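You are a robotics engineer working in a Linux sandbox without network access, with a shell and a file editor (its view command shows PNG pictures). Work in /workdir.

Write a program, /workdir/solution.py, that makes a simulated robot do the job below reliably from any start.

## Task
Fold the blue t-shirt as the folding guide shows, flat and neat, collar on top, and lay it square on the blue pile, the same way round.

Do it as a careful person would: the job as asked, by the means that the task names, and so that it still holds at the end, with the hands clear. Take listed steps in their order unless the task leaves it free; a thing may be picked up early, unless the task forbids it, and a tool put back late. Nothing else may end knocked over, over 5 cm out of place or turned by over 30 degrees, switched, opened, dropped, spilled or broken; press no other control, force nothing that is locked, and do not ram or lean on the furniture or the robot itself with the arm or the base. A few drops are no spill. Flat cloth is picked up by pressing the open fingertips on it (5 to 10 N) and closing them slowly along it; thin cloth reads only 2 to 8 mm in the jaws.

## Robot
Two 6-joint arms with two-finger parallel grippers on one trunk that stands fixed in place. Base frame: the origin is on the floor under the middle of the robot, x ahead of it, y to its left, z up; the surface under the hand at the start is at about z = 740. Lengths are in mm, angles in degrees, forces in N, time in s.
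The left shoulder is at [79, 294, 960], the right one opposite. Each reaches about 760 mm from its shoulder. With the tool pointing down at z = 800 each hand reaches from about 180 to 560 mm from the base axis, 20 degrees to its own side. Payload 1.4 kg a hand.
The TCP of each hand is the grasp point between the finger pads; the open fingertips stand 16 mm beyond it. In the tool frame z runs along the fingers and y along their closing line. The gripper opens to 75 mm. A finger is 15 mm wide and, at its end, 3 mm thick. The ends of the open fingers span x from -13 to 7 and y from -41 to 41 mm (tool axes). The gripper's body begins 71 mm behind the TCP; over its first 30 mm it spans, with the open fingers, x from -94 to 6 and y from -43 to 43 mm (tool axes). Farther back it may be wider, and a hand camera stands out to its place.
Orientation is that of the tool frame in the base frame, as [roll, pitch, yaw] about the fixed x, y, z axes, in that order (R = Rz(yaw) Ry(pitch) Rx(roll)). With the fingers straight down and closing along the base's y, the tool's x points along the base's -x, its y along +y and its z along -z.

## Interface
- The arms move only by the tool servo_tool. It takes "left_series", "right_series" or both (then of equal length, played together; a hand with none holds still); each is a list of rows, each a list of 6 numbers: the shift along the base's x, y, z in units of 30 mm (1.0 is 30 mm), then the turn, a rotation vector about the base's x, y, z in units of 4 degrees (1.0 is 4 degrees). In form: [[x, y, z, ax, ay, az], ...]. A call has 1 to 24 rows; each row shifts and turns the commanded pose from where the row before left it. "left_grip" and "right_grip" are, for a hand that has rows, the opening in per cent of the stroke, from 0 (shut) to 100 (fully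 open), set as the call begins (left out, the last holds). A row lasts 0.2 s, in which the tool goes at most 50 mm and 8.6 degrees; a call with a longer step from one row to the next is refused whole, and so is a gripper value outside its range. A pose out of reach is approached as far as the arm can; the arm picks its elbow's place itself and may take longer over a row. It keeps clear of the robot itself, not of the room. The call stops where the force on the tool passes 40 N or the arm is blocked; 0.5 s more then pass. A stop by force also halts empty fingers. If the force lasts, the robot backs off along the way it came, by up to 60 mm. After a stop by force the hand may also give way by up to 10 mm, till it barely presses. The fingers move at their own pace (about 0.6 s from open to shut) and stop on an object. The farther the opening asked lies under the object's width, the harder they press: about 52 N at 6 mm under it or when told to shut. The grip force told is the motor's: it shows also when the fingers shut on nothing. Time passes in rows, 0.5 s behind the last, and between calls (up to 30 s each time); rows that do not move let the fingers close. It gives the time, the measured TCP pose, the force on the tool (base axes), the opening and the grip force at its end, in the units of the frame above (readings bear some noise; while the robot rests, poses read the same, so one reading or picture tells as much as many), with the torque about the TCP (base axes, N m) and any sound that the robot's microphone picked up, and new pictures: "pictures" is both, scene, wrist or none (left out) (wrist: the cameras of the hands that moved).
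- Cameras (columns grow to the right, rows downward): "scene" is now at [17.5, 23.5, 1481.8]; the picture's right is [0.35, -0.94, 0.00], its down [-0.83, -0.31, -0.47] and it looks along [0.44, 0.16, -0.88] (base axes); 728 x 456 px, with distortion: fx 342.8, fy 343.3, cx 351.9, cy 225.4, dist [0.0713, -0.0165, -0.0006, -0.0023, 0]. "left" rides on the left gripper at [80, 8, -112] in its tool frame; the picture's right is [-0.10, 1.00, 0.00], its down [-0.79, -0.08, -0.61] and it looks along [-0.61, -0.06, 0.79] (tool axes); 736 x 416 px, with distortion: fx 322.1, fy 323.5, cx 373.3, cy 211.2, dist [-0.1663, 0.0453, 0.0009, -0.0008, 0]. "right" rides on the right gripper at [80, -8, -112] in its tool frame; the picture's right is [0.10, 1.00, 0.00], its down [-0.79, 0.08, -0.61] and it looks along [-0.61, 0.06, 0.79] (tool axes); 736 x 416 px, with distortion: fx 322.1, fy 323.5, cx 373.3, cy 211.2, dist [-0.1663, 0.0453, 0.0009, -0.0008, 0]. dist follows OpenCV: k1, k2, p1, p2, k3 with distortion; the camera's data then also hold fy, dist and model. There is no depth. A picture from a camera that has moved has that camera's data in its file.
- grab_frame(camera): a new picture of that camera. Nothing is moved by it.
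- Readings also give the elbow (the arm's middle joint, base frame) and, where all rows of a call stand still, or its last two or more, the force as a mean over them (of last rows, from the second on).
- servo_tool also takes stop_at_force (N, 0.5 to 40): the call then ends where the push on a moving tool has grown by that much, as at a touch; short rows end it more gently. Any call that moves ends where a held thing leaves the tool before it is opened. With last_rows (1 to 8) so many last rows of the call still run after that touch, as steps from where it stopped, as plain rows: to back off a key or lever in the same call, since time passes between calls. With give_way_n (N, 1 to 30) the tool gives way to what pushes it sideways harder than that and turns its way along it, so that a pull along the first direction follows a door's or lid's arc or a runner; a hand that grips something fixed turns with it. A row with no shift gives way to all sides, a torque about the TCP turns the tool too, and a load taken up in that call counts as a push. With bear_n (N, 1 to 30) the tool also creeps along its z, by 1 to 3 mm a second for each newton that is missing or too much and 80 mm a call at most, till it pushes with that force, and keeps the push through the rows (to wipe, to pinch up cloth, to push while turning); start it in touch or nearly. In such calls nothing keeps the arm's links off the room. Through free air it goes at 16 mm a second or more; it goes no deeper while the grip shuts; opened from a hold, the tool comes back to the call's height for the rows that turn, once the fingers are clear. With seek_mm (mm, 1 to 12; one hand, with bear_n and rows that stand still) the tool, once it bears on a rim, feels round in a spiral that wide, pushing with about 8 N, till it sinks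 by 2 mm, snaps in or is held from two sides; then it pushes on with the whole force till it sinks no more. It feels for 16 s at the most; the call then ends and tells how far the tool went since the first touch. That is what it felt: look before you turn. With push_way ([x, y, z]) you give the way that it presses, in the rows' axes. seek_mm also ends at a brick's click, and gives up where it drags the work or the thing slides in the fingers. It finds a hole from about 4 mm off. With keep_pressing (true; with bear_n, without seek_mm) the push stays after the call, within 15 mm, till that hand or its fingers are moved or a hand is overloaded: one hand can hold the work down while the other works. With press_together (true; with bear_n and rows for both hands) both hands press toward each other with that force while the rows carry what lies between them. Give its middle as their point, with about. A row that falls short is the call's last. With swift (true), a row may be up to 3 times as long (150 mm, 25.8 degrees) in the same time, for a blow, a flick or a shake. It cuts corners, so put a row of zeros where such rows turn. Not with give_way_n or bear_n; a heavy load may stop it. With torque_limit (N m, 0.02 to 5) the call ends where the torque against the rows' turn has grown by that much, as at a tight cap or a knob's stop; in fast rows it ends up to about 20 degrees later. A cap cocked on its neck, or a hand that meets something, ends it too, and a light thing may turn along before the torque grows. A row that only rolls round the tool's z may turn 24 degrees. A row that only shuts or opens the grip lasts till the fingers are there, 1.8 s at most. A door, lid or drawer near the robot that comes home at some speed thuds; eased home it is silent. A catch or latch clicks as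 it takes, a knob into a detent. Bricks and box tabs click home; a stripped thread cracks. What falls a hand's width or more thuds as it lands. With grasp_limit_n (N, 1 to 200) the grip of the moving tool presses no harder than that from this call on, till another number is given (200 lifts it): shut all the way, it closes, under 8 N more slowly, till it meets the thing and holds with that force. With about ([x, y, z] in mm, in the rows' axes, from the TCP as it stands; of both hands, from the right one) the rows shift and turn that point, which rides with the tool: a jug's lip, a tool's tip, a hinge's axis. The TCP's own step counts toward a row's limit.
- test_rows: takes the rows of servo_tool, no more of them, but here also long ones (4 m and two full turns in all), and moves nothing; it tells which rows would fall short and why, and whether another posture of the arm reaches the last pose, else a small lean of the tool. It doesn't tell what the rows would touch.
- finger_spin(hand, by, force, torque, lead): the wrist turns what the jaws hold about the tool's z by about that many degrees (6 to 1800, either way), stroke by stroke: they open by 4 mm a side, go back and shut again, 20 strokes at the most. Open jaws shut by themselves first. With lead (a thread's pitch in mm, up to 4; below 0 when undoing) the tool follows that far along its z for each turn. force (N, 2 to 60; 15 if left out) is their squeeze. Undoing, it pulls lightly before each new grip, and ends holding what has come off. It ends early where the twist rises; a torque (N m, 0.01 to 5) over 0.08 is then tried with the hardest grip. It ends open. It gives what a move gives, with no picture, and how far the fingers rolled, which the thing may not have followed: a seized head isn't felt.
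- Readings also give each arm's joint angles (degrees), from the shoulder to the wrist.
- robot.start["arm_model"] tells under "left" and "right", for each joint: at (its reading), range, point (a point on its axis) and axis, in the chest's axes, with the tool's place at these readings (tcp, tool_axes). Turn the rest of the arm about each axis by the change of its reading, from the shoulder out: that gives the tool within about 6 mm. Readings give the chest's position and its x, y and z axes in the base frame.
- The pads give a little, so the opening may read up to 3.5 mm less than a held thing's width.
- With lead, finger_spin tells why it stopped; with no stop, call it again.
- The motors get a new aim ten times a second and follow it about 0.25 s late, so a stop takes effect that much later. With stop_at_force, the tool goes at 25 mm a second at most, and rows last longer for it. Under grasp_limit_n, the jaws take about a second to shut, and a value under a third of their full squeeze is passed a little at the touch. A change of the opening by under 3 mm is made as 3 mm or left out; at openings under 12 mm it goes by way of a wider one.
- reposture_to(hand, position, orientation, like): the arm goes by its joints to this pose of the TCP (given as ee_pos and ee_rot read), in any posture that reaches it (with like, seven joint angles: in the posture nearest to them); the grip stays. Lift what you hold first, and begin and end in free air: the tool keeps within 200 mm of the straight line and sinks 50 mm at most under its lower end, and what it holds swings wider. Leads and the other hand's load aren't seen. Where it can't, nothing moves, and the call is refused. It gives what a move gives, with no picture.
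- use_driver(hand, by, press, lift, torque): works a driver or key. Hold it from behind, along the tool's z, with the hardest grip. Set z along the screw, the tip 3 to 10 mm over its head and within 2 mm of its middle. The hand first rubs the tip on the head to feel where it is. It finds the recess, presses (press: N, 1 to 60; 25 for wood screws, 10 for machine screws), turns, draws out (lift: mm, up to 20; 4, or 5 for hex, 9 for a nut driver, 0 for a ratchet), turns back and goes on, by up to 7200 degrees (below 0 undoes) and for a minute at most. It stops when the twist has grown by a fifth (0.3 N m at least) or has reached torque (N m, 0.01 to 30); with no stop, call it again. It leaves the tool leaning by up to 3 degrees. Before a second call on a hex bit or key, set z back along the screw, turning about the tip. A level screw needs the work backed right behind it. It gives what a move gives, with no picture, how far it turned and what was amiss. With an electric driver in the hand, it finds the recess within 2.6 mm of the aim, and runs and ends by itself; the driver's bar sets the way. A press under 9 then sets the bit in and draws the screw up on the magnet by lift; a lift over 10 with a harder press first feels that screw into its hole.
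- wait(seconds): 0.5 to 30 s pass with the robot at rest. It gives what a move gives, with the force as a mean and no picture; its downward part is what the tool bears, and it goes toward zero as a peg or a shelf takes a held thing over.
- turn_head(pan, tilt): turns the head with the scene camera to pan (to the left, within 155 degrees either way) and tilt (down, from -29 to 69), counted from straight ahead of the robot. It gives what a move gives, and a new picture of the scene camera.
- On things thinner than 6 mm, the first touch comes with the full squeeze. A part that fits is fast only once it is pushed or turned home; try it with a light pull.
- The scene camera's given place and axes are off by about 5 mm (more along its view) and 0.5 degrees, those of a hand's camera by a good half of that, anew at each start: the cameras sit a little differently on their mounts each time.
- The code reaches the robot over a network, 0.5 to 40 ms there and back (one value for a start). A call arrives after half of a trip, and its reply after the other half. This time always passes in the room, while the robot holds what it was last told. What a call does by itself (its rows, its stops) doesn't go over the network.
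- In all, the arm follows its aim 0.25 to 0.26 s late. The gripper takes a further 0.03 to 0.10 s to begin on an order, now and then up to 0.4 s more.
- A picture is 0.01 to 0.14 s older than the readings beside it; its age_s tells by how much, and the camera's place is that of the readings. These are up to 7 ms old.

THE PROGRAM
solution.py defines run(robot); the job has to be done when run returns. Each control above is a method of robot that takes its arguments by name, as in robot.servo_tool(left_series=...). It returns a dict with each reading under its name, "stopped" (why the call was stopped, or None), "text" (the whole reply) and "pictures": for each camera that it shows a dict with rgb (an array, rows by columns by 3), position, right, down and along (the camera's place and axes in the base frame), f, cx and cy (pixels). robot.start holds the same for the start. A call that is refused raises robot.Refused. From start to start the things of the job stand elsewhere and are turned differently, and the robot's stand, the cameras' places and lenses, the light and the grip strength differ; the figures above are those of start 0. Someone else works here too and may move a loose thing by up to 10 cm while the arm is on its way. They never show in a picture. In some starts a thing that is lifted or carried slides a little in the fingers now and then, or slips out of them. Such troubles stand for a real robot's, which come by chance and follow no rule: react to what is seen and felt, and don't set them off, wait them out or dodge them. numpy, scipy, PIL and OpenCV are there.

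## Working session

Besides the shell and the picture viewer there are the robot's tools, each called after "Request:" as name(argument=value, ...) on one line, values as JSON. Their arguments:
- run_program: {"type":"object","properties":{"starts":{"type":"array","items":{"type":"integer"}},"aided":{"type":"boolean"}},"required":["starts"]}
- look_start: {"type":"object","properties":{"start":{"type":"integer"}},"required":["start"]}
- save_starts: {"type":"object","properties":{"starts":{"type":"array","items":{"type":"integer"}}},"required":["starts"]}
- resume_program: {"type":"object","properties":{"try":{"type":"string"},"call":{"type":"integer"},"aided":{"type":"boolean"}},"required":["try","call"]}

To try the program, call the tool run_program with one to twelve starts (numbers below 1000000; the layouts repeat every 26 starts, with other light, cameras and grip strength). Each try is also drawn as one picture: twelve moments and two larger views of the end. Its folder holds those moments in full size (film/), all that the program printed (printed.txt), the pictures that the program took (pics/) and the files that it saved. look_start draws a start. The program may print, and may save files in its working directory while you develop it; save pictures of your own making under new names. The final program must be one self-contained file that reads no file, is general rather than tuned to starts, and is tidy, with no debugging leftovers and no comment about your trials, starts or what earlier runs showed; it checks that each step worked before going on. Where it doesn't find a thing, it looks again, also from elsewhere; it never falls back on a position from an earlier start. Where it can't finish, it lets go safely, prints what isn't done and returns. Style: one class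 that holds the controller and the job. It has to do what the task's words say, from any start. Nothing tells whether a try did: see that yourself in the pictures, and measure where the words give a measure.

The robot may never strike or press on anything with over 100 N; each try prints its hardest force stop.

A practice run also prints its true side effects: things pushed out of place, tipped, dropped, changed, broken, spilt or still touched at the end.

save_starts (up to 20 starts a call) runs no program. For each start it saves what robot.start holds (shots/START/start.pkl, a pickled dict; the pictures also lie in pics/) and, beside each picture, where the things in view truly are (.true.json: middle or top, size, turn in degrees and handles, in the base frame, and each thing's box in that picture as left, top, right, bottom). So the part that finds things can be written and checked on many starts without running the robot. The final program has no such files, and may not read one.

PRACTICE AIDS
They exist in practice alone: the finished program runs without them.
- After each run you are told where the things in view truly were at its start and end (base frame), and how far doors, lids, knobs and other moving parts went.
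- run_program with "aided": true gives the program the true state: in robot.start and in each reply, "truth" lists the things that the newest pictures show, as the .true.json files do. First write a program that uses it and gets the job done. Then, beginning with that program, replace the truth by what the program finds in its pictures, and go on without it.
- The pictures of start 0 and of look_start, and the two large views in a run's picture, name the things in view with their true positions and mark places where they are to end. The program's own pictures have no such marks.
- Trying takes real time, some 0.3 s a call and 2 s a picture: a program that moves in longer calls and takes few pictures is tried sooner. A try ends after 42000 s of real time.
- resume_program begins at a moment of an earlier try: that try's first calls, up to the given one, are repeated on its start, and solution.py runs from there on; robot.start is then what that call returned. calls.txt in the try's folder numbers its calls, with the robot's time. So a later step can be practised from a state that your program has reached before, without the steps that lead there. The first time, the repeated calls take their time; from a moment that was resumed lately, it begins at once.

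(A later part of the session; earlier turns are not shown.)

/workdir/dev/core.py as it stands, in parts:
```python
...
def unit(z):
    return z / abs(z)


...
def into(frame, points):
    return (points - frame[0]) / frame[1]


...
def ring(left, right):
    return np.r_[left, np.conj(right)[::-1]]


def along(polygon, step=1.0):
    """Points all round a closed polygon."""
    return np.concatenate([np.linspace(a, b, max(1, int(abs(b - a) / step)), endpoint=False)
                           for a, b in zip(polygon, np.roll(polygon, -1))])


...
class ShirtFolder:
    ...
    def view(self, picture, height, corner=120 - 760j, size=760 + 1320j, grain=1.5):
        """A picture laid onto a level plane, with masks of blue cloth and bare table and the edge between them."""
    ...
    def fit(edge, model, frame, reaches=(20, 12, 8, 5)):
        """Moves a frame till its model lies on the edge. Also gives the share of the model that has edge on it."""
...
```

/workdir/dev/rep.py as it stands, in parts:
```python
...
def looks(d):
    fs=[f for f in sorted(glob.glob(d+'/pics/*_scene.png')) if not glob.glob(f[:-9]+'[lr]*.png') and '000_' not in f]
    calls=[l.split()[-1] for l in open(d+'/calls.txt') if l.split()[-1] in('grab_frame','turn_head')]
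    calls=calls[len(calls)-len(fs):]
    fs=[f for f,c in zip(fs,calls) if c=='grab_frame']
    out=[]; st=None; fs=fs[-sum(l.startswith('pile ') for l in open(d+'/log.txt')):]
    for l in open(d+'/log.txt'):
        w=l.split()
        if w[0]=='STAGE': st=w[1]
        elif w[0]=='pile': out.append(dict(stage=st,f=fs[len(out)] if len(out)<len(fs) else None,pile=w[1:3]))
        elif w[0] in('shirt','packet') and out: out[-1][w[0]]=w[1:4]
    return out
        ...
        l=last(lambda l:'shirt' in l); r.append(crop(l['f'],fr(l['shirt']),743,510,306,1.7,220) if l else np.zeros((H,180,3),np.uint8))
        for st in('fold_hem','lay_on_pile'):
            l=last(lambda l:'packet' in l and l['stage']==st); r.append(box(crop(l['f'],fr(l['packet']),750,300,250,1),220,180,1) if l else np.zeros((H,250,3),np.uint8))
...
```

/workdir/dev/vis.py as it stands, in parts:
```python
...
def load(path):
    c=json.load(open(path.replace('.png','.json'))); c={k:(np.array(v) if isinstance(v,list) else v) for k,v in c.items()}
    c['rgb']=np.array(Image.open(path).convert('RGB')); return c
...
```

```bash
cd /workdir/dev && cat > nk.py <<'E'
"""nk.py dirs: shoulder half widths from the collar's middle: strip, packet, turned, laid (strip's left first)"""
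import sys,glob,os,importlib.util
from rep import *
from scipy.spatial import cKDTree
import core as m
s=m.ShirtFolder.__new__(m.ShirtFolder)
model=m.along(m.ring(m.COLLAR,m.COLLAR)-430,3); model=model[model.real>-0.5]
import ast
A=[]
for d in sys.argv[1:]:
    L=looks(d); Tr=[ast.literal_eval(l.split(' look ')[1].split(' PILE ')[0]) for l in open(d+'/log.txt') if ' look ' in l]
    if len(Tr)!=len(L): continue
    out=[]
    for f,h in ((lambda l:'shirt' in l,4),(lambda l:'packet' in l and l['stage']=='fold_hem',5),(lambda l:'packet' in l,5),(lambda l:l['stage']=='lay_on_pile',67)):
        i=[i for i,l in enumerate(L) if f(l)][-1]; t=Tr[i]; n=complex(*t['neck'][:2]); hd=m.unit(n-complex(*t['centre'][:2]))
        v=s.view(load(L[i]['f']),h); e=v.edge[abs(v.edge-n)<90]; F,_=s.fit(e,model,(n,hd),(16,10,6,4))
        c=m.into(F,v.edge); c=c[(c.real>-42)&(c.real<0)&(abs(c.imag)<140)]; w=[c.imag.max(),-c.imag.min()]
        out+=w if h<60 else w[::-1]
    A.append(out); print(d[-12:].replace('start',''),' | '.join('%3d %3d'%tuple(out[i:i+2]) for i in range(0,8,2)))
A=np.array(A); print(A.mean(0).round(1),A.std(0).round(1))
E
python3 nk.py ../runs/07[45]_* | tail -13; python3 nk.py ../runs/076_*; cat ua.py | head -20
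```

```text
075_758  92  83 |  91 103 |  89  91 |  94 116
075_789  81  92 |  85  99 |  86  99 |  93 104
075_790  79  79 |  81  88 |  80  88 |  87 111
075_791  85  93 |  82  93 |  94  88 | 103  85
075_794  81  89 |  84  87 |  84  93 |  98 100
075_796  89  91 |  89  86 |  87  90 | 105  93
075_828  84  89 |  85  89 |  88  90 |  97  88
075_862  90  85 |  89  91 |  87  92 | 101  89
075_865  87  87 |  89  87 |  87  89 |  99  92
075_866  75  82 |  76  83 |  71  84 |  93  90
075_870  74  92 |  81  94 |  83  93 | 100  97
075_871  94  91 |  94  92 |  91  95 |  95 103
[87.5 87.3 88.  89.  72.4 90.6 99.7 95.9] [ 7.4  4.8  6.1  5.6 47.1  4.5  5.6  7.6]
076_758  97  93 | 100  93 |  99  99 | 114  90
076_790  92  81 |  95  87 |  93  85 | 103  96
076_794 100  88 |  98  88 |  99  90 | 109  99
076_796  95  92 | 108  89 |  99  89 | 110  88
076_828  82  87 |  88  89 |  87  86 | 100  85
076_834  94  88 |  93  86 |  92  91 |  99  93
076_838  97  95 |  96  95 |  96  97 |  98 113
076_859  95  95 |  95  96 |  91 102 | 103  99
076_862 106  77 | 105  82 | 103  81 | 125  84
076_866  80  83 |  93  82 |  83  86 |  94  93
076_870  88  81 |  91  81 |  89  83 | 114  92
076_871  98  87 |  98  89 |  94  91 |  99 114
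[ 94.1  87.7  97.   88.6  94.2  90.6 106.3  96. ] [7.  5.6 5.4 4.7 5.6 6.4 8.4 9.1]
"""ua.py dirs: stage views of runs without log: after left side, strip, packet, spun packet"""
import sys,pickle; sys.path.insert(0,'/workdir/dev')
from rep import *
ns={}; exec(open('/workdir/dev/core.py').read()+open('/workdir/dev/acts.py').read(),ns)
class R:
    start=pickle.load(open('/workdir/shots/0/start.pkl','rb'))
    def grab_frame(s,camera): return {'pictures':{'scene':load(s.f)}}
rows=[]
for d in sys.argv[1:]:
    r=R(); b=ns['ShirtFolder'](r)
    fs=sorted(glob.glob(d+'/pics/*.png')); both=sorted({f[:-9] for f in fs if f.endswith('_left.png') and f[:-9]+'_right.png' in fs and '000_' not in f})
    S=[f for f in fs if f.endswith('scene.png')]
    r.f=S[2]; b.look(); b.find_shirt(); h=b.shirt[1]
    st=[f for f in S if f<both[0]][-1]; pk=[f for f in S if f>both[0]][1]; sp=[f for f in S if f<both[-1]][-1]
    T=[]
    r.f=st; b.see_packet(h); T.append(box(crop(st,b.packet.frame,743,480,260,1.5),440,180,1.5))
    for f,hh in((pk,h),(sp,-1)):
        r.f=f; b.see_packet(hh); T.append(box(crop(f,b.packet.frame,750,320,250,1),220,180,1))
    t=np.ascontiguousarray(np.hstack(T)); cv2.putText(t,d[-3:],(2,14),0,0.5,(255,0,0),2); rows.append(t)
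if len(rows)%2: rows.append(rows[0]*0)
```

```bash
cd /workdir/dev && wc -l core.py acts.py && cat acts.py
```

```text
  389 core.py
  588 acts.py
  977 total
    def see_shirt(self):
        """Finds the shirt and the pile, with the head turned another way if need be."""
        for pan, tilt in ((15, 55), (-30, 55), (0, 45), (-8, 62)):
            self.look()
            if self.pile and self.find_shirt() > 0.4:
                return
            self.state = self.robot.turn_head(pan=pan, tilt=tilt)
        raise Failed('the shirt or the pile is not to be seen')

    def rim(self, side, first=-30, last=440):
        """The edge of one half of the shirt, in the shirt's frame and mirrored to the left."""
        points = into(self.shirt, self.scene.edge)
        points = points.real + 1j * side * points.imag
        return points[(points.real > first) & (points.real < last) & (points.imag > 40) & (points.imag < 290)]

    def on_shirt(self, side, point):
        return out_of(self.shirt, complex(point.real, side * point.imag))

    def see_packet(self, heading):
        """Finds the folded shirt on the table: its frame near a heading, its size, and its cloth in that frame."""
        self.look(4)
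        mask = cv2.morphologyEx(self.scene.bare, cv2.MORPH_OPEN, disc(3))
        count, labels, stats, _ = cv2.connectedComponentsWithStats(mask)
        if count < 2:
            raise Failed('the folded shirt is not to be seen')
        cloth = self.scene.grid[labels == 1 + stats[1:, cv2.CC_STAT_AREA].argmax()]
        (x, y), _, angle = cv2.minAreaRect(np.float32(xy(cloth)))
        frame = complex(x, y), max(turn(angle + np.arange(4) * 90), key=lambda h: (h / heading).real)
        low, high = [complex(*np.percentile(xy(into(frame, cloth)), share, 0)) for share in (3, 97)]
        frame = out_of(frame, (low + high) / 2), frame[1]
        self.packet = SimpleNamespace(frame=frame, size=(high - low) / 0.94, cloth=into(frame, cloth))

    def see_strip(self, frame, height):
        """The cloth that lies along the axis of a frame, in that frame."""
        self.look(height)
        cloth = into(frame, self.scene.grid[cv2.morphologyEx(self.scene.bare, cv2.MORPH_OPEN, disc(2)) > 0])
        cloth = cloth[(abs(cloth.imag) < 160) & (cloth.real < 425)]
        if len(cloth) < 1000:
            raise Failed('the shirt is not to be seen')
        return cloth

    # ---- handling cloth ----

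    def press(self, paths, force, **options):
        """Leads the hands through their poses while they bear down on what is under them."""
        done = self.move(paths, bear_n=force, push_way=[0, 0, -1], **options)
        for hand in paths:
            self.aim[hand] = self.shifted(hand, rise=self.measured(hand)[0][2] - self.aim[hand][0][2] - 4 * done)
        return done

    def touch(self, hands):
        """Lowers the hands, step by step, till they rest on what is under them."""
        for _ in range(16):
            loads = {hand: self.state[hand + '_ft_force'][2] for hand in hands}
            hands = [hand for hand, load in loads.items() if not 5 < load < 15]
            if not hands:
                return True
            self.move({hand: [self.shifted(hand, rise=np.clip((loads[hand] - 10) / 3, -3, 1.5))] for hand in hands})
        return False

    def pinch(self, grips, bite, opening, tilt, thickness=3):
        """Pinches cloth by an edge: one finger pins it, bite away from the edge, and the other one comes in to it,
        kept low by the tilt. grips gives each hand's (edge, outward normal, heading, pitch). Gives the places that
        are pinned, or None if the cloth is not there as the head saw it."""
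        def over(hand, height):
            edge, normal, heading, pitch = grips[hand]
            return pose(edge - normal * (bite - half.real), level + height, heading, pitch * heading - tilt * normal)

        half = opening / 2 * turn(tilt)
        level = max(half.imag + 1, thickness - half.imag)
        paths = {hand: self.swing(hand, self.easy(hand, *parts(*over(hand, 110)))) + [over(hand, 24)] for hand in grips}
        if not self.move(paths, opening=opening, pictures='wrist'):
            return None
        pictures = self.state['pictures']
        lags = {hand: self.lag(hand) * [0.5, 0.5, 1] for hand in grips}
        for touched in (False, True):               # the felt height of the table sharpens what the pictures tell
            found = {hand: self.locate(hand, pictures[hand], grip[0]) for hand, grip in grips.items()}
            if min(match for _, match in found.values()) < 0.75:
                return None
            for hand, (shift, _) in found.items():
                self.correct(hand, np.r_[xy(shift), 0])
            if touched and max(abs(shift) for shift, _ in found.values()) < 6:
                break
            paths = {hand: [self.shifted(hand, rise=16), over(hand, 16)] * touched for hand in grips}
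            for hand in grips:
                position, rotation = over(hand, 4 if touched else 12)
                paths[hand].append((position - lags[hand], rotation))
            if not (self.move(paths, speed=100) and self.touch(grips)):
                return None
            for hand in grips:
                self.correct(hand, [0, 0, parts(*self.measured(hand))[1] - level])
        places = {hand: parts(*self.measured(hand))[0] - grip[1] * half.real for hand, grip in grips.items()}
        paths = {hand: [self.shifted(hand, heading * 3 * (pitch < 0) - normal * half.real, -0.6 * half.imag)]
                 for hand, (_, normal, heading, pitch) in grips.items()}
        if not (self.press(paths, 11, speed=40, opening=0, rest=1, grasp_limit_n=45) and self.holds(grips, -1)):
            self.stay(grips, 2, opening=0, grasp_limit_n=200)
        return places

    def pitch_for(self, hand, place, heading, lean, pitches):
        """The first of these pitches at which a hand reaches a place on the table, if any."""
        beyond = place + 15 * unit(place - SHOULDER[hand])
        for pitch in pitches:
            descent = [pose(beyond, height, heading, lean + pitch * heading) for height in (30, 0)]
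            if self.solve(hand, descent) is not None:
                return pitch
        return None

    def let_go(self, hands):
        self.stay(hands, 1, opening=max(22, *[min(75, self.state[hand + '_gripper_width']) for hand in hands]))
        self.move({hand: [self.easy(hand, *parts(*self.shifted(hand, rise=45)))] for hand in hands}, speed=100)
        self.park(hands)

    def slide(self, places, shift, opening):
        """Presses open fingertips on the shirt and draws it along the table."""
        paths = {}
        for hand, place in places.items():
            far = max(place, place + shift, key=lambda point: abs(point - SHOULDER[hand]))
            stance = parts(*self.easy(hand, far, 0, unit(far - SHOULDER[hand])))[2:]
            paths[hand] = self.swing(hand, self.easy(hand, place, 70, *stance)) + [pose(place, 11, *stance)]
        if self.move(paths, opening=opening) and self.touch(places):
            self.press({hand: [self.shifted(hand, shift)] for hand in places}, 6, speed=60)
        self.park(list(places))
        self.shirt = self.shirt[0] + 0.7 * shift, self.shirt[1]
        self.see_shirt()

    def hem_x(self):
        return min(self.on_shirt(side, 80j).real + self.offset[hand][0] for hand, side in SIDE.items())

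    def catch(self):
        """A place on the foot of what stands on the tips of the collar, if anything does."""
        other = cv2.morphologyEx(1 - (self.scene.table | self.scene.cloth), cv2.MORPH_OPEN, disc(8))
        other = into(self.shirt, self.scene.grid[other > 0])
        other = other[(abs(other.real - 460) < 60) & (abs(other.imag) < 200)]
        if abs(other.real + 1j * abs(other.imag) - COLLAR[1]).min(initial=np.inf) > 8.5:
            return None
        return out_of(self.shirt, other[(other.real + abs(other.imag - other.imag.mean())).argmin()])

    def free_collar(self):
        """Holds the shirt down and eases the guide off its collar, which would drag it along."""
        foot = self.catch()
        for depth in (24, 36):
            if self.catch() is None:
                return
            pusher, holder = sorted(HANDS, key=lambda hand: abs(foot - SHOULDER[hand]))
            hem = self.on_shirt(SIDE[holder], 55 + 45j)
            hover, hold = [self.easy(holder, hem, height, self.shirt[1]) for height in (70, 11)]
            height, *stance = self.low(pusher, foot + depth, 20, unit(foot - SHOULDER[pusher]), 0j)
            push = [pose(foot + 0.3 * (height - 20) + step, height, *stance) for step in (-20, depth, -20)]
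            above = self.easy(pusher, foot - 20, height + 40, *stance)
            if (self.move({holder: self.swing(holder, hover) + [hold]}, opening=75) and self.touch([holder])
                    and self.move({pusher: self.swing(pusher, above)}, opening=60)):
                self.move({pusher: push}, speed=60)
            self.park([pusher])
            self.park([holder])
            self.see_shirt()

    def make_room(self, places, opening, slack):
        """Draws the shirt away, by places near its shoulders, if its hem lies too near the robot's base."""
        for allowed in (slack, 7):
            short = HEM_X - self.hem_x()
            if short <= allowed:
                return
            points = [out_of(self.shirt, place) for place in places]
            hands = HANDS if len(points) == 2 else [HANDS[int(points[0].imag < 0)]]
            self.slide(dict(zip(hands, points)), short + 5, opening)

    def draw_near(self):
        """Draws the spread shirt nearer, by places near its hem, if it lies far."""
        spare = self.hem_x() - max(HEM_X + 25, self.table_edge() + 25)
        if spare > 25:
            self.slide({hand: self.on_shirt(side, 50 + 115j) for hand, side in SIDE.items()}, -spare, 50)

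    # ---- sides and sleeves in ----

    def low(self, hand, tip, height, heading, lean):
        """A pose just over the cloth, leaning as its reach asks for and high enough for the hand's camera."""
        lean = parts(*self.easy(hand, tip, 50, heading, lean))[3]
        return max(height, 40 - pose(tip, 0, heading, lean)[1][2] @ CAMERA), heading, lean

    def turn_in(self, hand, edge, normal, goal, goal_normal, grip, height, back=0):
        """Takes the cloth by an edge and carries that edge over to a goal, like a page. Tells whether it got there."""
        place = edge - normal * (grip[0] - grip[1] / 2)
        heading, last = [1j * n * np.sign((1j * n).real) for n in (normal, goal_normal)]
        pitches = np.interp(place.real, [200, 290], [-18, 0]), 0, 10, 20, 30, 36, 42
        pitch = self.pitch_for(hand, place, heading, -grip[2] * normal, pitches)
        places = None if pitch is None else self.pinch({hand: (edge, normal, heading, pitch)}, *grip)
        if places is None or not self.holds([hand]):
            return False
        start = places[hand]
        end = out_of((goal, goal_normal), np.conj(into((edge, normal), start)))
        drop, _, lean = self.low(hand, end + 15 * goal_normal, height, last, min(pitch, 0) * last - back * goal_normal)
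        way, path = (end - start) / self.shirt[1], []
        for share in np.arange(1, 11) / 10:
            gone = complex(way.real * min(1, 3 * share), way.imag * (0.35 * (1 - np.cos(np.pi * share)) + 0.3 * share))
            arch = 0.4 * abs(way) * np.sin(np.pi * share) + drop * share
            path.append(self.easy(hand, start + self.shirt[1] * gone, arch, heading * (last / heading) ** share,
                                  pitch * heading * (1 - share) + lean * share))
        return self.move({hand: path}, speed=200) and self.holds([hand], 0.5)

    def draw(self, hand, shift):
        tip, *stance = parts(*self.shifted(hand, shift))
        self.move({hand: [pose(tip, *self.low(hand, tip, *stance))]}, speed=120)

    def lay_off(self, hand, shift):
        """Lets an edge go and brushes it down."""
        self.stay([hand], 1, opening=22)
        self.draw(hand, shift)

    def fold_corner(self, side):
        hand = HANDS[side < 0]
        for bite, opening, tilt in ((26, 36, 3), (28, 42, 7), (35, 30, 0), (32, 48, 4), (44, 40, 2), (0, 0, 0)):
            corner = max(self.rim(side, -30, 90), key=lambda point: point.imag - 0.4 * point.real, default=0j)
            if corner.imag < 118 and self.halves[side] is None:
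                return
            if not opening:
                raise Failed('the hem\'s corner cannot be folded in')
            outward = 1j * side * self.shirt[1]
            tab = max(16, NEAREST - self.on_shirt(side, 165j).real, NEAREST - self.on_shirt(side, 30j).real)
            edge = self.on_shirt(side, corner + 6 - 4j if corner.real > 20 and corner.imag < 158 else tab + 165j)
            gap = abs(along(out_of(self.pile, ring(FOLDED, FOLDED))) - edge).min()
            grip = max(bite, opening + 34 - gap), opening, tilt
            goal = self.on_shirt(side, tab + 1j * (2 * HEM_CREASE[side] - 165))
            if self.turn_in(hand, edge, outward, goal, -outward, grip, 24, 10):
                self.lay_off(hand, -15 * outward)
            self.let_go([hand])
            self.halves[side] = None
            self.see_shirt()

    def find_cuff(self, side):
        """A point on the cuff near its outer end, and the cuff's direction, in the terms of rim."""
        rim, cuff = self.rim(side, 170, 400), unit(BODY[2] - BODY[3])
        tip = max(rim, key=lambda point: point.imag + 0.15 * point.real, default=0j)
        gap = abs(rim - tip)
        hem = rim[(gap > 18) & (gap < 80) & (rim.real < tip.real - 0.5 * gap)]
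        if len(hem) < 10:
            return BODY[3] + 31 * cuff, cuff
        run = cuff * np.sqrt(unit(np.sum(((hem - hem.mean()) / cuff) ** 2)))
        return hem.mean() + run * (((tip - hem.mean()) / run).real + 35), run

    def fold_sleeve(self, side):
        hand, cuff = HANDS[side < 0], unit(BODY[2] - BODY[3])
        for grip in ((16, 28, 0), (18, 30, 0), (24, 38, 6), (35, 30, 0)):
            edge, run = self.find_cuff(side)
            goal = np.conj(BODY[3] + 35 * cuff) + 2j * (SLEEVE_CREASE[side] + 14)
            origin, inward = self.shirt[0], -1j * side * self.shirt[1]
            skew = turn(np.interp(abs(self.on_shirt(side, edge) - SHOULDER[hand]), [520, 620], [0, -45]))
            normal, last = [self.on_shirt(side, n) - origin for n in (-1j * run * skew, np.conj(-1j * cuff * skew))]
            edge, goal = self.on_shirt(side, edge), self.on_shirt(side, goal)
            if self.turn_in(hand, edge, normal, goal, last, grip, 34 - 7 * side):
                self.look()
                rim = self.rim(side, 190, 410)
                widths = (rim.imag + 0.08 * (400 - rim.real))[rim.imag < 140]
                slack = 2 * (np.percentile(widths, 70) - SLEEVE_CREASE[side]) if len(widths) > 10 else 30
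                self.draw(hand, np.clip(slack, 14, 50) * inward)
                self.lay_off(hand, 15 * inward)
            self.let_go([hand])
            self.see_shirt()
            if np.sum(self.rim(side, 170, 400).imag > 170) < 15:
< truncated lines 263-337 >
... / first) ** shares, shares)]

        lift, drop = 200, 34
        (middle, half), heading = self.take_hem(), self.shirt[1]
        top = middle + (240 - middle.real) * heading
        half = self.carry_taut(half, [(middle, heading, 70, 10), (top, heading, lift, 20)])
        cloth = self.see_strip((top, heading), 3)
        origin = np.percentile(cloth.real, 99.9) - 442
        shoulders = np.percentile(cloth.imag[cloth.real > origin + 370], [1, 99])
        if np.ptp(shoulders) > 150:
            heading = heading * unit(origin + 390 + 1j * shoulders.mean())
        fold, end = origin + 215, origin + HEM_END
        way = arc()
        half = self.carry_taut(half, way[:6])
        self.carry(half, way[6:])
        cloth = self.see_strip(way[-1][:2], 20)
        sides = cloth.imag[abs(cloth.real + 15) < 25]
        left = np.clip((sides.max(initial=0) + sides.min(initial=0)) / 2, -15, 15)
        skew = np.clip(sum(side * cloth.real[side * cloth.imag > 45].min(initial=0) for side in (1, -1)), -25, 25)
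        if abs(left) > 5 or abs(skew) > 6:          # one grip is deeper or farther in than the other: lay it anew
            self.carry(half, way[-2:0:-1])
            way = arc(-1.5 * left, -0.7 * skew)
            self.carry(half, way[1:])
        self.stay(HANDS, 1, opening=24)
        self.carry(half, [(way[-1][0] + 20 * heading, *way[-1][1:])])
        self.park()
        self.see_packet(heading)
        if abs(self.packet.size - PACKET) > 55:
            raise Failed('the hem did not come to lie at the collar')

    # ---- turn over, on the pile ----

    def turn_round(self):
        """Turns the folded shirt on the table, under the left hand's spread fingertips, till its fold lies far."""
        goal = max(332, self.table_edge() + 90) + 125j, turn(172)
        for slack in (1, 1, 1.2, 1.5):
            middle, heading = self.packet.frame
            angle = (np.angle(goal[1] / heading, deg=True) + 120) % 360 - 120
            if abs(angle) < 14 * slack and abs(middle - goal[0]) < 28 * slack:
                return
            shift, arm = goal[0] - middle, middle - SHOULDER['left']
            shift += unit(shift) * min(14, 0.3 * abs(shift))
            pitch, windup = [np.interp(abs(arm), [465, 500, 570], values) for values in ([0, 15, 32], [105, 55, 35])]
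            angle = min(1.07 * angle + np.copysign(13, angle), windup + 108 + np.angle((arm + shift) / arm, deg=True))
            first = unit(arm) * turn(-min(angle / 2, windup))

            def stage(height, share, back=0):
                way = first * turn(angle * share - back)
                return pose(middle + shift * share, height, way, pitch * max(0, 1 - 2 * share) * way)

            above = self.swing('left', self.easy('left', middle, 80, first, pitch * first))
            if self.move({'left': above + [stage(20, 0)]}, opening=75) and self.touch(['left']):
                level = parts(*self.aim['left'])[1]
                untwist = stage(level, 1, np.copysign(13, angle))       # the upper layers run ahead of the lower ones
                self.press({'left': [stage(level, share) for share in np.arange(1, 13) / 12] + [untwist]}, 6)
            self.park(['left'])
            self.see_packet(goal[1])
        raise Failed('the folded shirt cannot be turned round')

    def plan_push(self, goal, gap):
        """The right hand's poses for the one push on a side of the pile that brings it nearest to a goal, and where
        the pile gets to. Between the spread fingers it goes the way that it faces, so it is steered like a cart."""
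        def beside(frame, away, height):
            tip, outward = out_of(frame, contact + away * normal), normal * frame[1]
            if normal == -1:
                return pose(tip, height, -outward, -38 * outward)
            arm = tip - SHOULDER['right']
            lean = np.interp(abs(arm) + 0.4 * height, [450, 600], [0, 34]) * unit(arm) - 12 * outward
            sideways = (lean / outward).imag
            return pose(tip + 0.9j * sideways * outward, height + 0.65 * abs(sideways), outward, lean)

        sides = [1j, -1, -1j] + [1] * (self.pile_height == PILE_HEIGHT)     # never over the laid shirt
        normals, bends, swerves, lengths, shares = np.meshgrid(
            sides, np.r_[np.linspace(-0.2, 0.2, 9), -0.5, -0.35, 0.35, 0.5], np.linspace(-0.27, 0.27, 7),
            np.arange(15, 400, 8), np.linspace(0, 1, 7), indexing='ij')
        headings = self.pile[1] * turn(lengths * shares * (bends + swerves * (1 - shares)))
        origins = self.pile[0] - normals * lengths / 6 * (headings.cumsum(-1) - (headings + self.pile[1]) / 2)
        misses = np.hypot(abs(origins - goal[0]), 160 * abs(headings - goal[1]))
        misses = (misses + 25 * abs(bends) + 15 * abs(swerves))[..., -1]
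        pushes = [kind + (misses[kind].argmin(),) for kind in np.ndindex(misses.shape[:3])]
        for push in sorted(pushes, key=lambda push: misses[push]):
            normal, frames = normals[push][0], list(zip(origins[push], headings[push]))
            aside = 112 * bends[push][0] + 58 * swerves[push][0]
            contact = normal * complex(abs(110 * normal.real + 88 * normal.imag), aside)
            stages = [[beside(part[0], away, 6)] + [beside(frame, 0, 10) for frame in part] + [beside(part[-1], 28, 10)]
                      for part, away in ((frames[:4], gap), (frames[3:], 28))]
            path = [beside(frames[0], gap, 120), *stages[0], *stages[1], beside(frames[-1], 28, 130)]
            nearest = min((position + rotation @ part)[0] for position, rotation in path for part in (CAMERA, WRIST))
            if nearest > 232 and self.solve('right', path) is not None:
                return (path[0], stages, path[-1]), frames[-1]
        raise Failed('the pile is out of reach')

    def pile_near(self, goal, slack):
        return abs(self.pile[0] - goal[0]) < slack and abs(np.angle(self.pile[1] / goal[1], deg=True)) < slack / 2

    def push(self, above, stages, off):
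        """Pushes the pile's lowest shirt, feeling for the table before each stage. Tells whether it got to the end."""
        self.correct('right', -self.offset['right'])
        if not self.move({'right': self.swing('right', above)}, opening=75):
            return False
        sag = self.lag('right') * [0, 0, 1]
        for stage in stages:
            path = [(position - sag, rotation) for position, rotation in stage]
            if not (self.move({'right': path[:1]}, speed=110) and self.touch(['right'])):
                return False
            felt = parts(*self.measured('right'))[1] - 38 * abs(path[0][1][2, 1])
            if felt > 17:
                return False
            self.correct('right', [0, 0, felt])
            if not self.move({'right': path}, speed=110):
                return False
        return self.move({'right': [off]}, speed=110)

    def shift_pile(self, goal, arrived):
        """Pushes the pile along the table toward a goal till it has arrived, within a slack that grows."""
        stops = 0
        for slack in np.linspace(22, 38, 7):
            if arrived(slack):
                return
            if stops == 2:
                break
            poses, end = self.plan_push(goal, 54 + 20 * stops)
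            if abs(end[0] - self.pile[0]) < 30 and abs(end[0] - goal[0]) > 40:      # no room to steer: back up
                poses, end = self.plan_push((goal[0] - 200j * np.sign(goal[0].imag + 330), goal[1]), 54 + 20 * stops)
            if self.push(*poses):
                self.pile = end
            else:
                stops += 1
            self.park(['right'])
            self.look()
        raise Failed('the pile cannot be pushed to its place')

    def take_fold(self):
        """Takes the folded shirt by both ends of its fold. Gives the grips' middle, half their span and its length."""
        for grip in ((32, 44, 13, 6), (34, 46, 9, 6), (36, 48, 12, 6), (36, 46, 4, 6)):
            self.see_packet(self.packet.frame[1])
            frame, cloth = self.packet.frame, self.packet.cloth
            end = np.percentile(cloth.real, 1) - 2
            band = cloth.imag[abs(cloth.real - end - 20) < 4]
            held = self.take_end(*out_of(frame, end + 1j * np.array([band.min() + 22, band.max() - 22])), 1, grip, 3)
            if held:
                return held[0], held[1] + 6, cloth.real.max() - end
        raise Failed('the folded shirt cannot be taken')

    def laying(self, length, end, aside=0, lead=0):
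        """The way on which the hanging shirt's collar is drawn onto the pile's far end and the rest is laid down."""
        lean = np.interp(self.pile[0].real, [295, 345], [5, 22])
        steps = ((145, length + 25, 0), (145, length - 55, 0), (85, length - 70, 0.2), (20, length - 118, 0.4),
                 (-42, 56, 0.8), (end, 24, 1))
        return [(out_of(self.pile, out + 1j * (7 + aside) * (1 - 0.7 * share)), self.pile[1], PILE_HEIGHT + height,
                 share * lean, lead * 1j ** (1 + share)) for out, height, share in steps]

    def pile_in_reach(self, slack):
        """Whether both hands reach over the pile, and it leaves them room at the folded shirt."""
        try:
            self.abreast(82, self.laying(PACKET.real, -105))
        except Failed:
            return False
        return (abs(out_of(self.pile, 145 + 74j) - SHOULDER['left']) < 660 + 1.2 * slack
                and self.packet.frame[0].imag - out_of(self.pile, ring(FOLDED, FOLDED)).imag.max() > 200)

    def collar_miss(self, bare):
        """By how much the collar's end of the shirt that is being laid lies beyond and to the left of its place, and
        by how many degrees it is turned. bare is the pile's edge as it was without the shirt."""
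        view = self.view(self.robot.grab_frame(camera='scene')['pictures']['scene'], PILE_HEIGHT + 5)
        new, edge = cKDTree(xy(bare)).query(xy(view.edge))[0] > 4, into(self.pile, view.edge)
        collar = edge.real[(abs(edge.imag) < 60) & (abs(edge.real - 120) < 60)]
        sides = edge.imag[new & (abs(edge.imag) < 170) & (abs(edge.real - 120) < 55)]
        if len(collar) == 0:
            return 0, 0, 0
        left, right = sides.max(initial=80), sides.min(initial=-80)
        if self.sample(view, view.cloth | view.table, out_of(self.pile, 100 + 1j * np.arange(65, 110))).mean() < 0.5:
            left = right + 190                      # the left hand hides that shoulder
        model = along(ring(COLLAR, COLLAR) - COLLAR[-1], 3)
        necks, angles = np.meshgrid(np.arange(80, 140, 2)[:, None] + 1j * np.arange(-44, 45, 2), np.arange(-14, 15))
        guesses = out_of((necks[..., None], turn(angles[..., None])), model[model.real > -0.5])
        gaps = cKDTree(xy(edge)).query(xy(guesses), distance_upper_bound=8)[0].clip(0, 8).mean(-1)
        return np.median(collar) - 105, (left + right) / 2, angles.flat[gaps.argmin()] * (gaps.min() < 4.5)

    def lay_on_pile(self):
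        """Lifts the shirt by its fold, so that it turns over, lays it on the pile face up and draws it straight."""
        middle, half, length = self.take_fold()
        bare = self.view(self.scene.picture, PILE_HEIGHT + 5).edge
        heading, end, aside, lead = -self.packet.frame[1], -66, 0, 0
        self.carry(half, [(middle + out * heading, heading, height, 0)
                          for out, height in ((-20, 110), (-30, 180), (-30, PILE_HEIGHT + length + 25))])
        for allowed in (1, 1.2, np.inf):            # one grip may be deeper than the other, which skews the shirt
            way = self.laying(length, end, aside, lead)
            half = self.carry_taut(self.carry_taut(half, way[:1]), way[1:])
            beyond, left, angle = self.collar_miss(bare)
            if max(abs(left) / 32, abs(angle) / 13) < allowed:
                break
            self.carry(half, way[-2::-1])
            aside, lead = aside - 0.7 * (left - angle), lead - 0.9 * angle - 0.1 * left
        for share in (0.8, 0.8, 1, 1, 1, 1):
            hands = into(self.pile, np.mean([parts(*self.measured(hand))[0] for hand in HANDS])).real
            pull = max(0, share * (0.75 * max(beyond, 2 * beyond - 6) + 0.25 * (hands - LAID_END)))
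            shift = 0.3 * (3.5 * angle - left) * (abs(angle) > 2)
            if pull < 2 and max(abs(left), 1.25 * abs(angle)) < max(5, 3 - beyond):
                break
            pull = min(pull, end.real - LAID_END + 17)
            swerve = np.clip(0.4 * (left + shift), -pull - 3, pull + 3)
            end, lead = complex(end.real - pull, np.clip(end.imag + shift, -7, 7)), lead - swerve
            if not self.move(self.abreast(half, self.laying(length, end, aside, lead)[-1:]), speed=60):
                break
            beyond, left, angle = self.collar_miss(bare)
        self.stay(HANDS, 1, opening=32)
        back = -np.clip(self.pile[0].real - 305, 0, 10) * self.pile[1]
        self.move({hand: [self.shifted(hand, back, 14)] for hand in HANDS}, speed=90)
        self.park()
        beyond, left, angle = self.collar_miss(bare)
        under, self.pile_height = self.pile, PILE_HEIGHT + 22
        seen = self.look()
        self.pile, self.uppermost = under, (into(under, self.pile[0]), self.pile[1] / under[1])
        if not seen or abs(self.uppermost[0] - PRINT_LEAD) > 35 or max(abs(beyond), abs(left), 1.5 * abs(angle)) > 17:
            raise Failed('the shirt did not come to lie square on the pile')

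    def put_pile_back(self):
        if self.home:
            self.shift_pile(self.home, lambda slack: self.pile_near(self.home, slack))

    def work(self):
        self.park()
        self.state = self.robot.turn_head(pan=-8, tilt=62)
        self.see_shirt()
        self.free_collar()
        self.draw_near()
        self.make_room([375 + 115j, 375 - 115j], 50, 0)
        self.fold_side(1)
        self.fold_side(-1)
        self.fold_hem()
        self.turn_round()
        self.home = self.pile
        x = np.clip(self.pile[0].real - 50, 320, 430)
        self.shift_pile((x - 200j, turn(np.interp(x, [320, 400, 430], [-5, 0, 8]))), self.pile_in_reach)
        self.lay_on_pile()
        self.put_pile_back()

    def give_up(self):
        """Sets down what the hands hold, takes them away and puts the pile back."""
        for hand in HANDS:
            self.aim[hand] = self.measured(hand)
        held = [hand for hand in HANDS if self.state[hand + '_gripper_width'] < 20]
        if held:
            down = {hand: [self.shifted(hand, rise=min(0, 110 - parts(*self.aim[hand])[1]))] for hand in held}
            self.move(down, speed=100)
            self.stay(held, 1, opening=30)
        self.park()
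        self.put_pile_back()

    def run(self):
        for step, undone in ((self.work, 'The job is not finished:'), (self.give_up, 'Tidying up is not finished:')):
            try:
                return step()
            except (Failed, self.robot.Refused) as trouble:
                print(undone, trouble)
```

```bash
cd /workdir/dev && sed -n 260,340p acts.py
```

```text
        raise Failed('a sleeve cannot be folded in')

    def fold_side(self, side):
        self.fold_corner(side)
        self.fold_sleeve(side)
        self.fold_corner(side)                      # in case it fell back
        rim = self.rim(side, 20, 400)
        slope, width = np.polyfit(rim.real, rim.imag, 1) if len(rim) > 50 else (0, SLEEVE_CREASE[side])
        self.halves[side] = [1j * width, 420 + 1j * (width + 420 * slope)]

    # ---- hem up to the collar ----

    def take_end(self, left, right, end, grip, least):
        """Pinches the near (-1) or far (1) end of the cloth at two places and tries the grips with a small lift.
        Gives their middle and half their distance, or None."""
        across, grips = unit(left - right), {}
        normal = -1j * end * across
        for (hand, side), edge in zip(SIDE.items(), (left, right)):
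            pitch = self.pitch_for(hand, edge - normal * (grip[0] - grip[1] / 2), -side * across, -grip[2] * normal,
                                   (25 if abs(left - right) > 134 else 30, 30, 34, 38, 42))
            if pitch is None:
                return None
            grips[hand] = edge, normal, -side * across, pitch
        places = self.pinch(grips, *grip)
        if places and self.holds(HANDS, least):
            middle, half = (places['left'] + places['right']) / 2, abs(places['left'] - places['right']) / 2
            up, down = [self.abreast(half, [(middle, -1j * across, height, 0)]) for height in (34, 12)]
            if self.move(up, speed=150) and self.holds(HANDS, 0.8 * least):
                return middle, half
            self.move(down, speed=150)
        return self.let_go(HANDS)

    def abreast(self, half, way):
        """Poses of the hands side by side. Each step of the way is (middle, heading, height, forward lean) and may
        add by how much the left hand leads (forward + i up) and the right one lags."""
        def place(hand, side, middle, heading, height, lean, lead=0j):
            return self.easy(hand, middle + side * (lead.real + 1j * half) * heading, height + side * lead.imag,
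                             -1j * side * heading, (lean - 30j * side) * heading)

        return {hand: [place(hand, side, *step) for step in way] for hand, side in SIDE.items()}

    def carry(self, half, way):
        if not self.move(self.abreast(half, way), speed=150):
            raise Failed('the hands were stopped while carrying the shirt')

    def carry_taut(self, half, way):
        """Carries, then draws the hands apart till the cloth holds them back. Gives half their new span."""
        def span(place):
            return np.linalg.norm(place('left')[0] - place('right')[0])

        self.carry(half, way)
        for _ in range(4):
            if span(self.aim.get) - span(self.measured) > 6:
                break
            half += 3
            self.carry(half, way[-1:])
        return half

    def take_hem(self):
        """Takes the narrowed shirt by both ends of its hem. Gives the grips' middle and half their span."""
        for grip in ((28, 36, 2, 7), (30, 40, -2, 7), (32, 44, 7, 7), (38, 32, 0, 7)):
            self.make_room([385], 30, 7)
            places = [self.on_shirt(side, 1j * max(self.halves[side][0].imag - 24, 54)) for side in (1, -1)]
            held = self.take_end(*places, -1, grip, 0.9)
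            if held:
                return held
            self.see_shirt()
        raise Failed('the hem cannot be taken')

    def fold_hem(self):
        def arc(aside=0, lead=0):
            first, last, shares = complex(-fold, lift), complex(end - fold, drop), np.arange(1, 9) / 8
            return [(top + (fold + spoke.real + 1j * aside * share) * heading, heading, spoke.imag, 20 - 40 * share,
                     lead * unit(spoke)) for spoke, share in zip(first * (last / first) ** shares, shares)]

        lift, drop = 200, 34
        (middle, half), heading = self.take_hem(), self.shirt[1]
        top = middle + (240 - middle.real) * heading
        half = self.carry_taut(half, [(middle, heading, 70, 10), (top, heading, lift, 20)])
        cloth = self.see_strip((top, heading), 3)
        origin = np.percentile(cloth.real, 99.9) - 442
```

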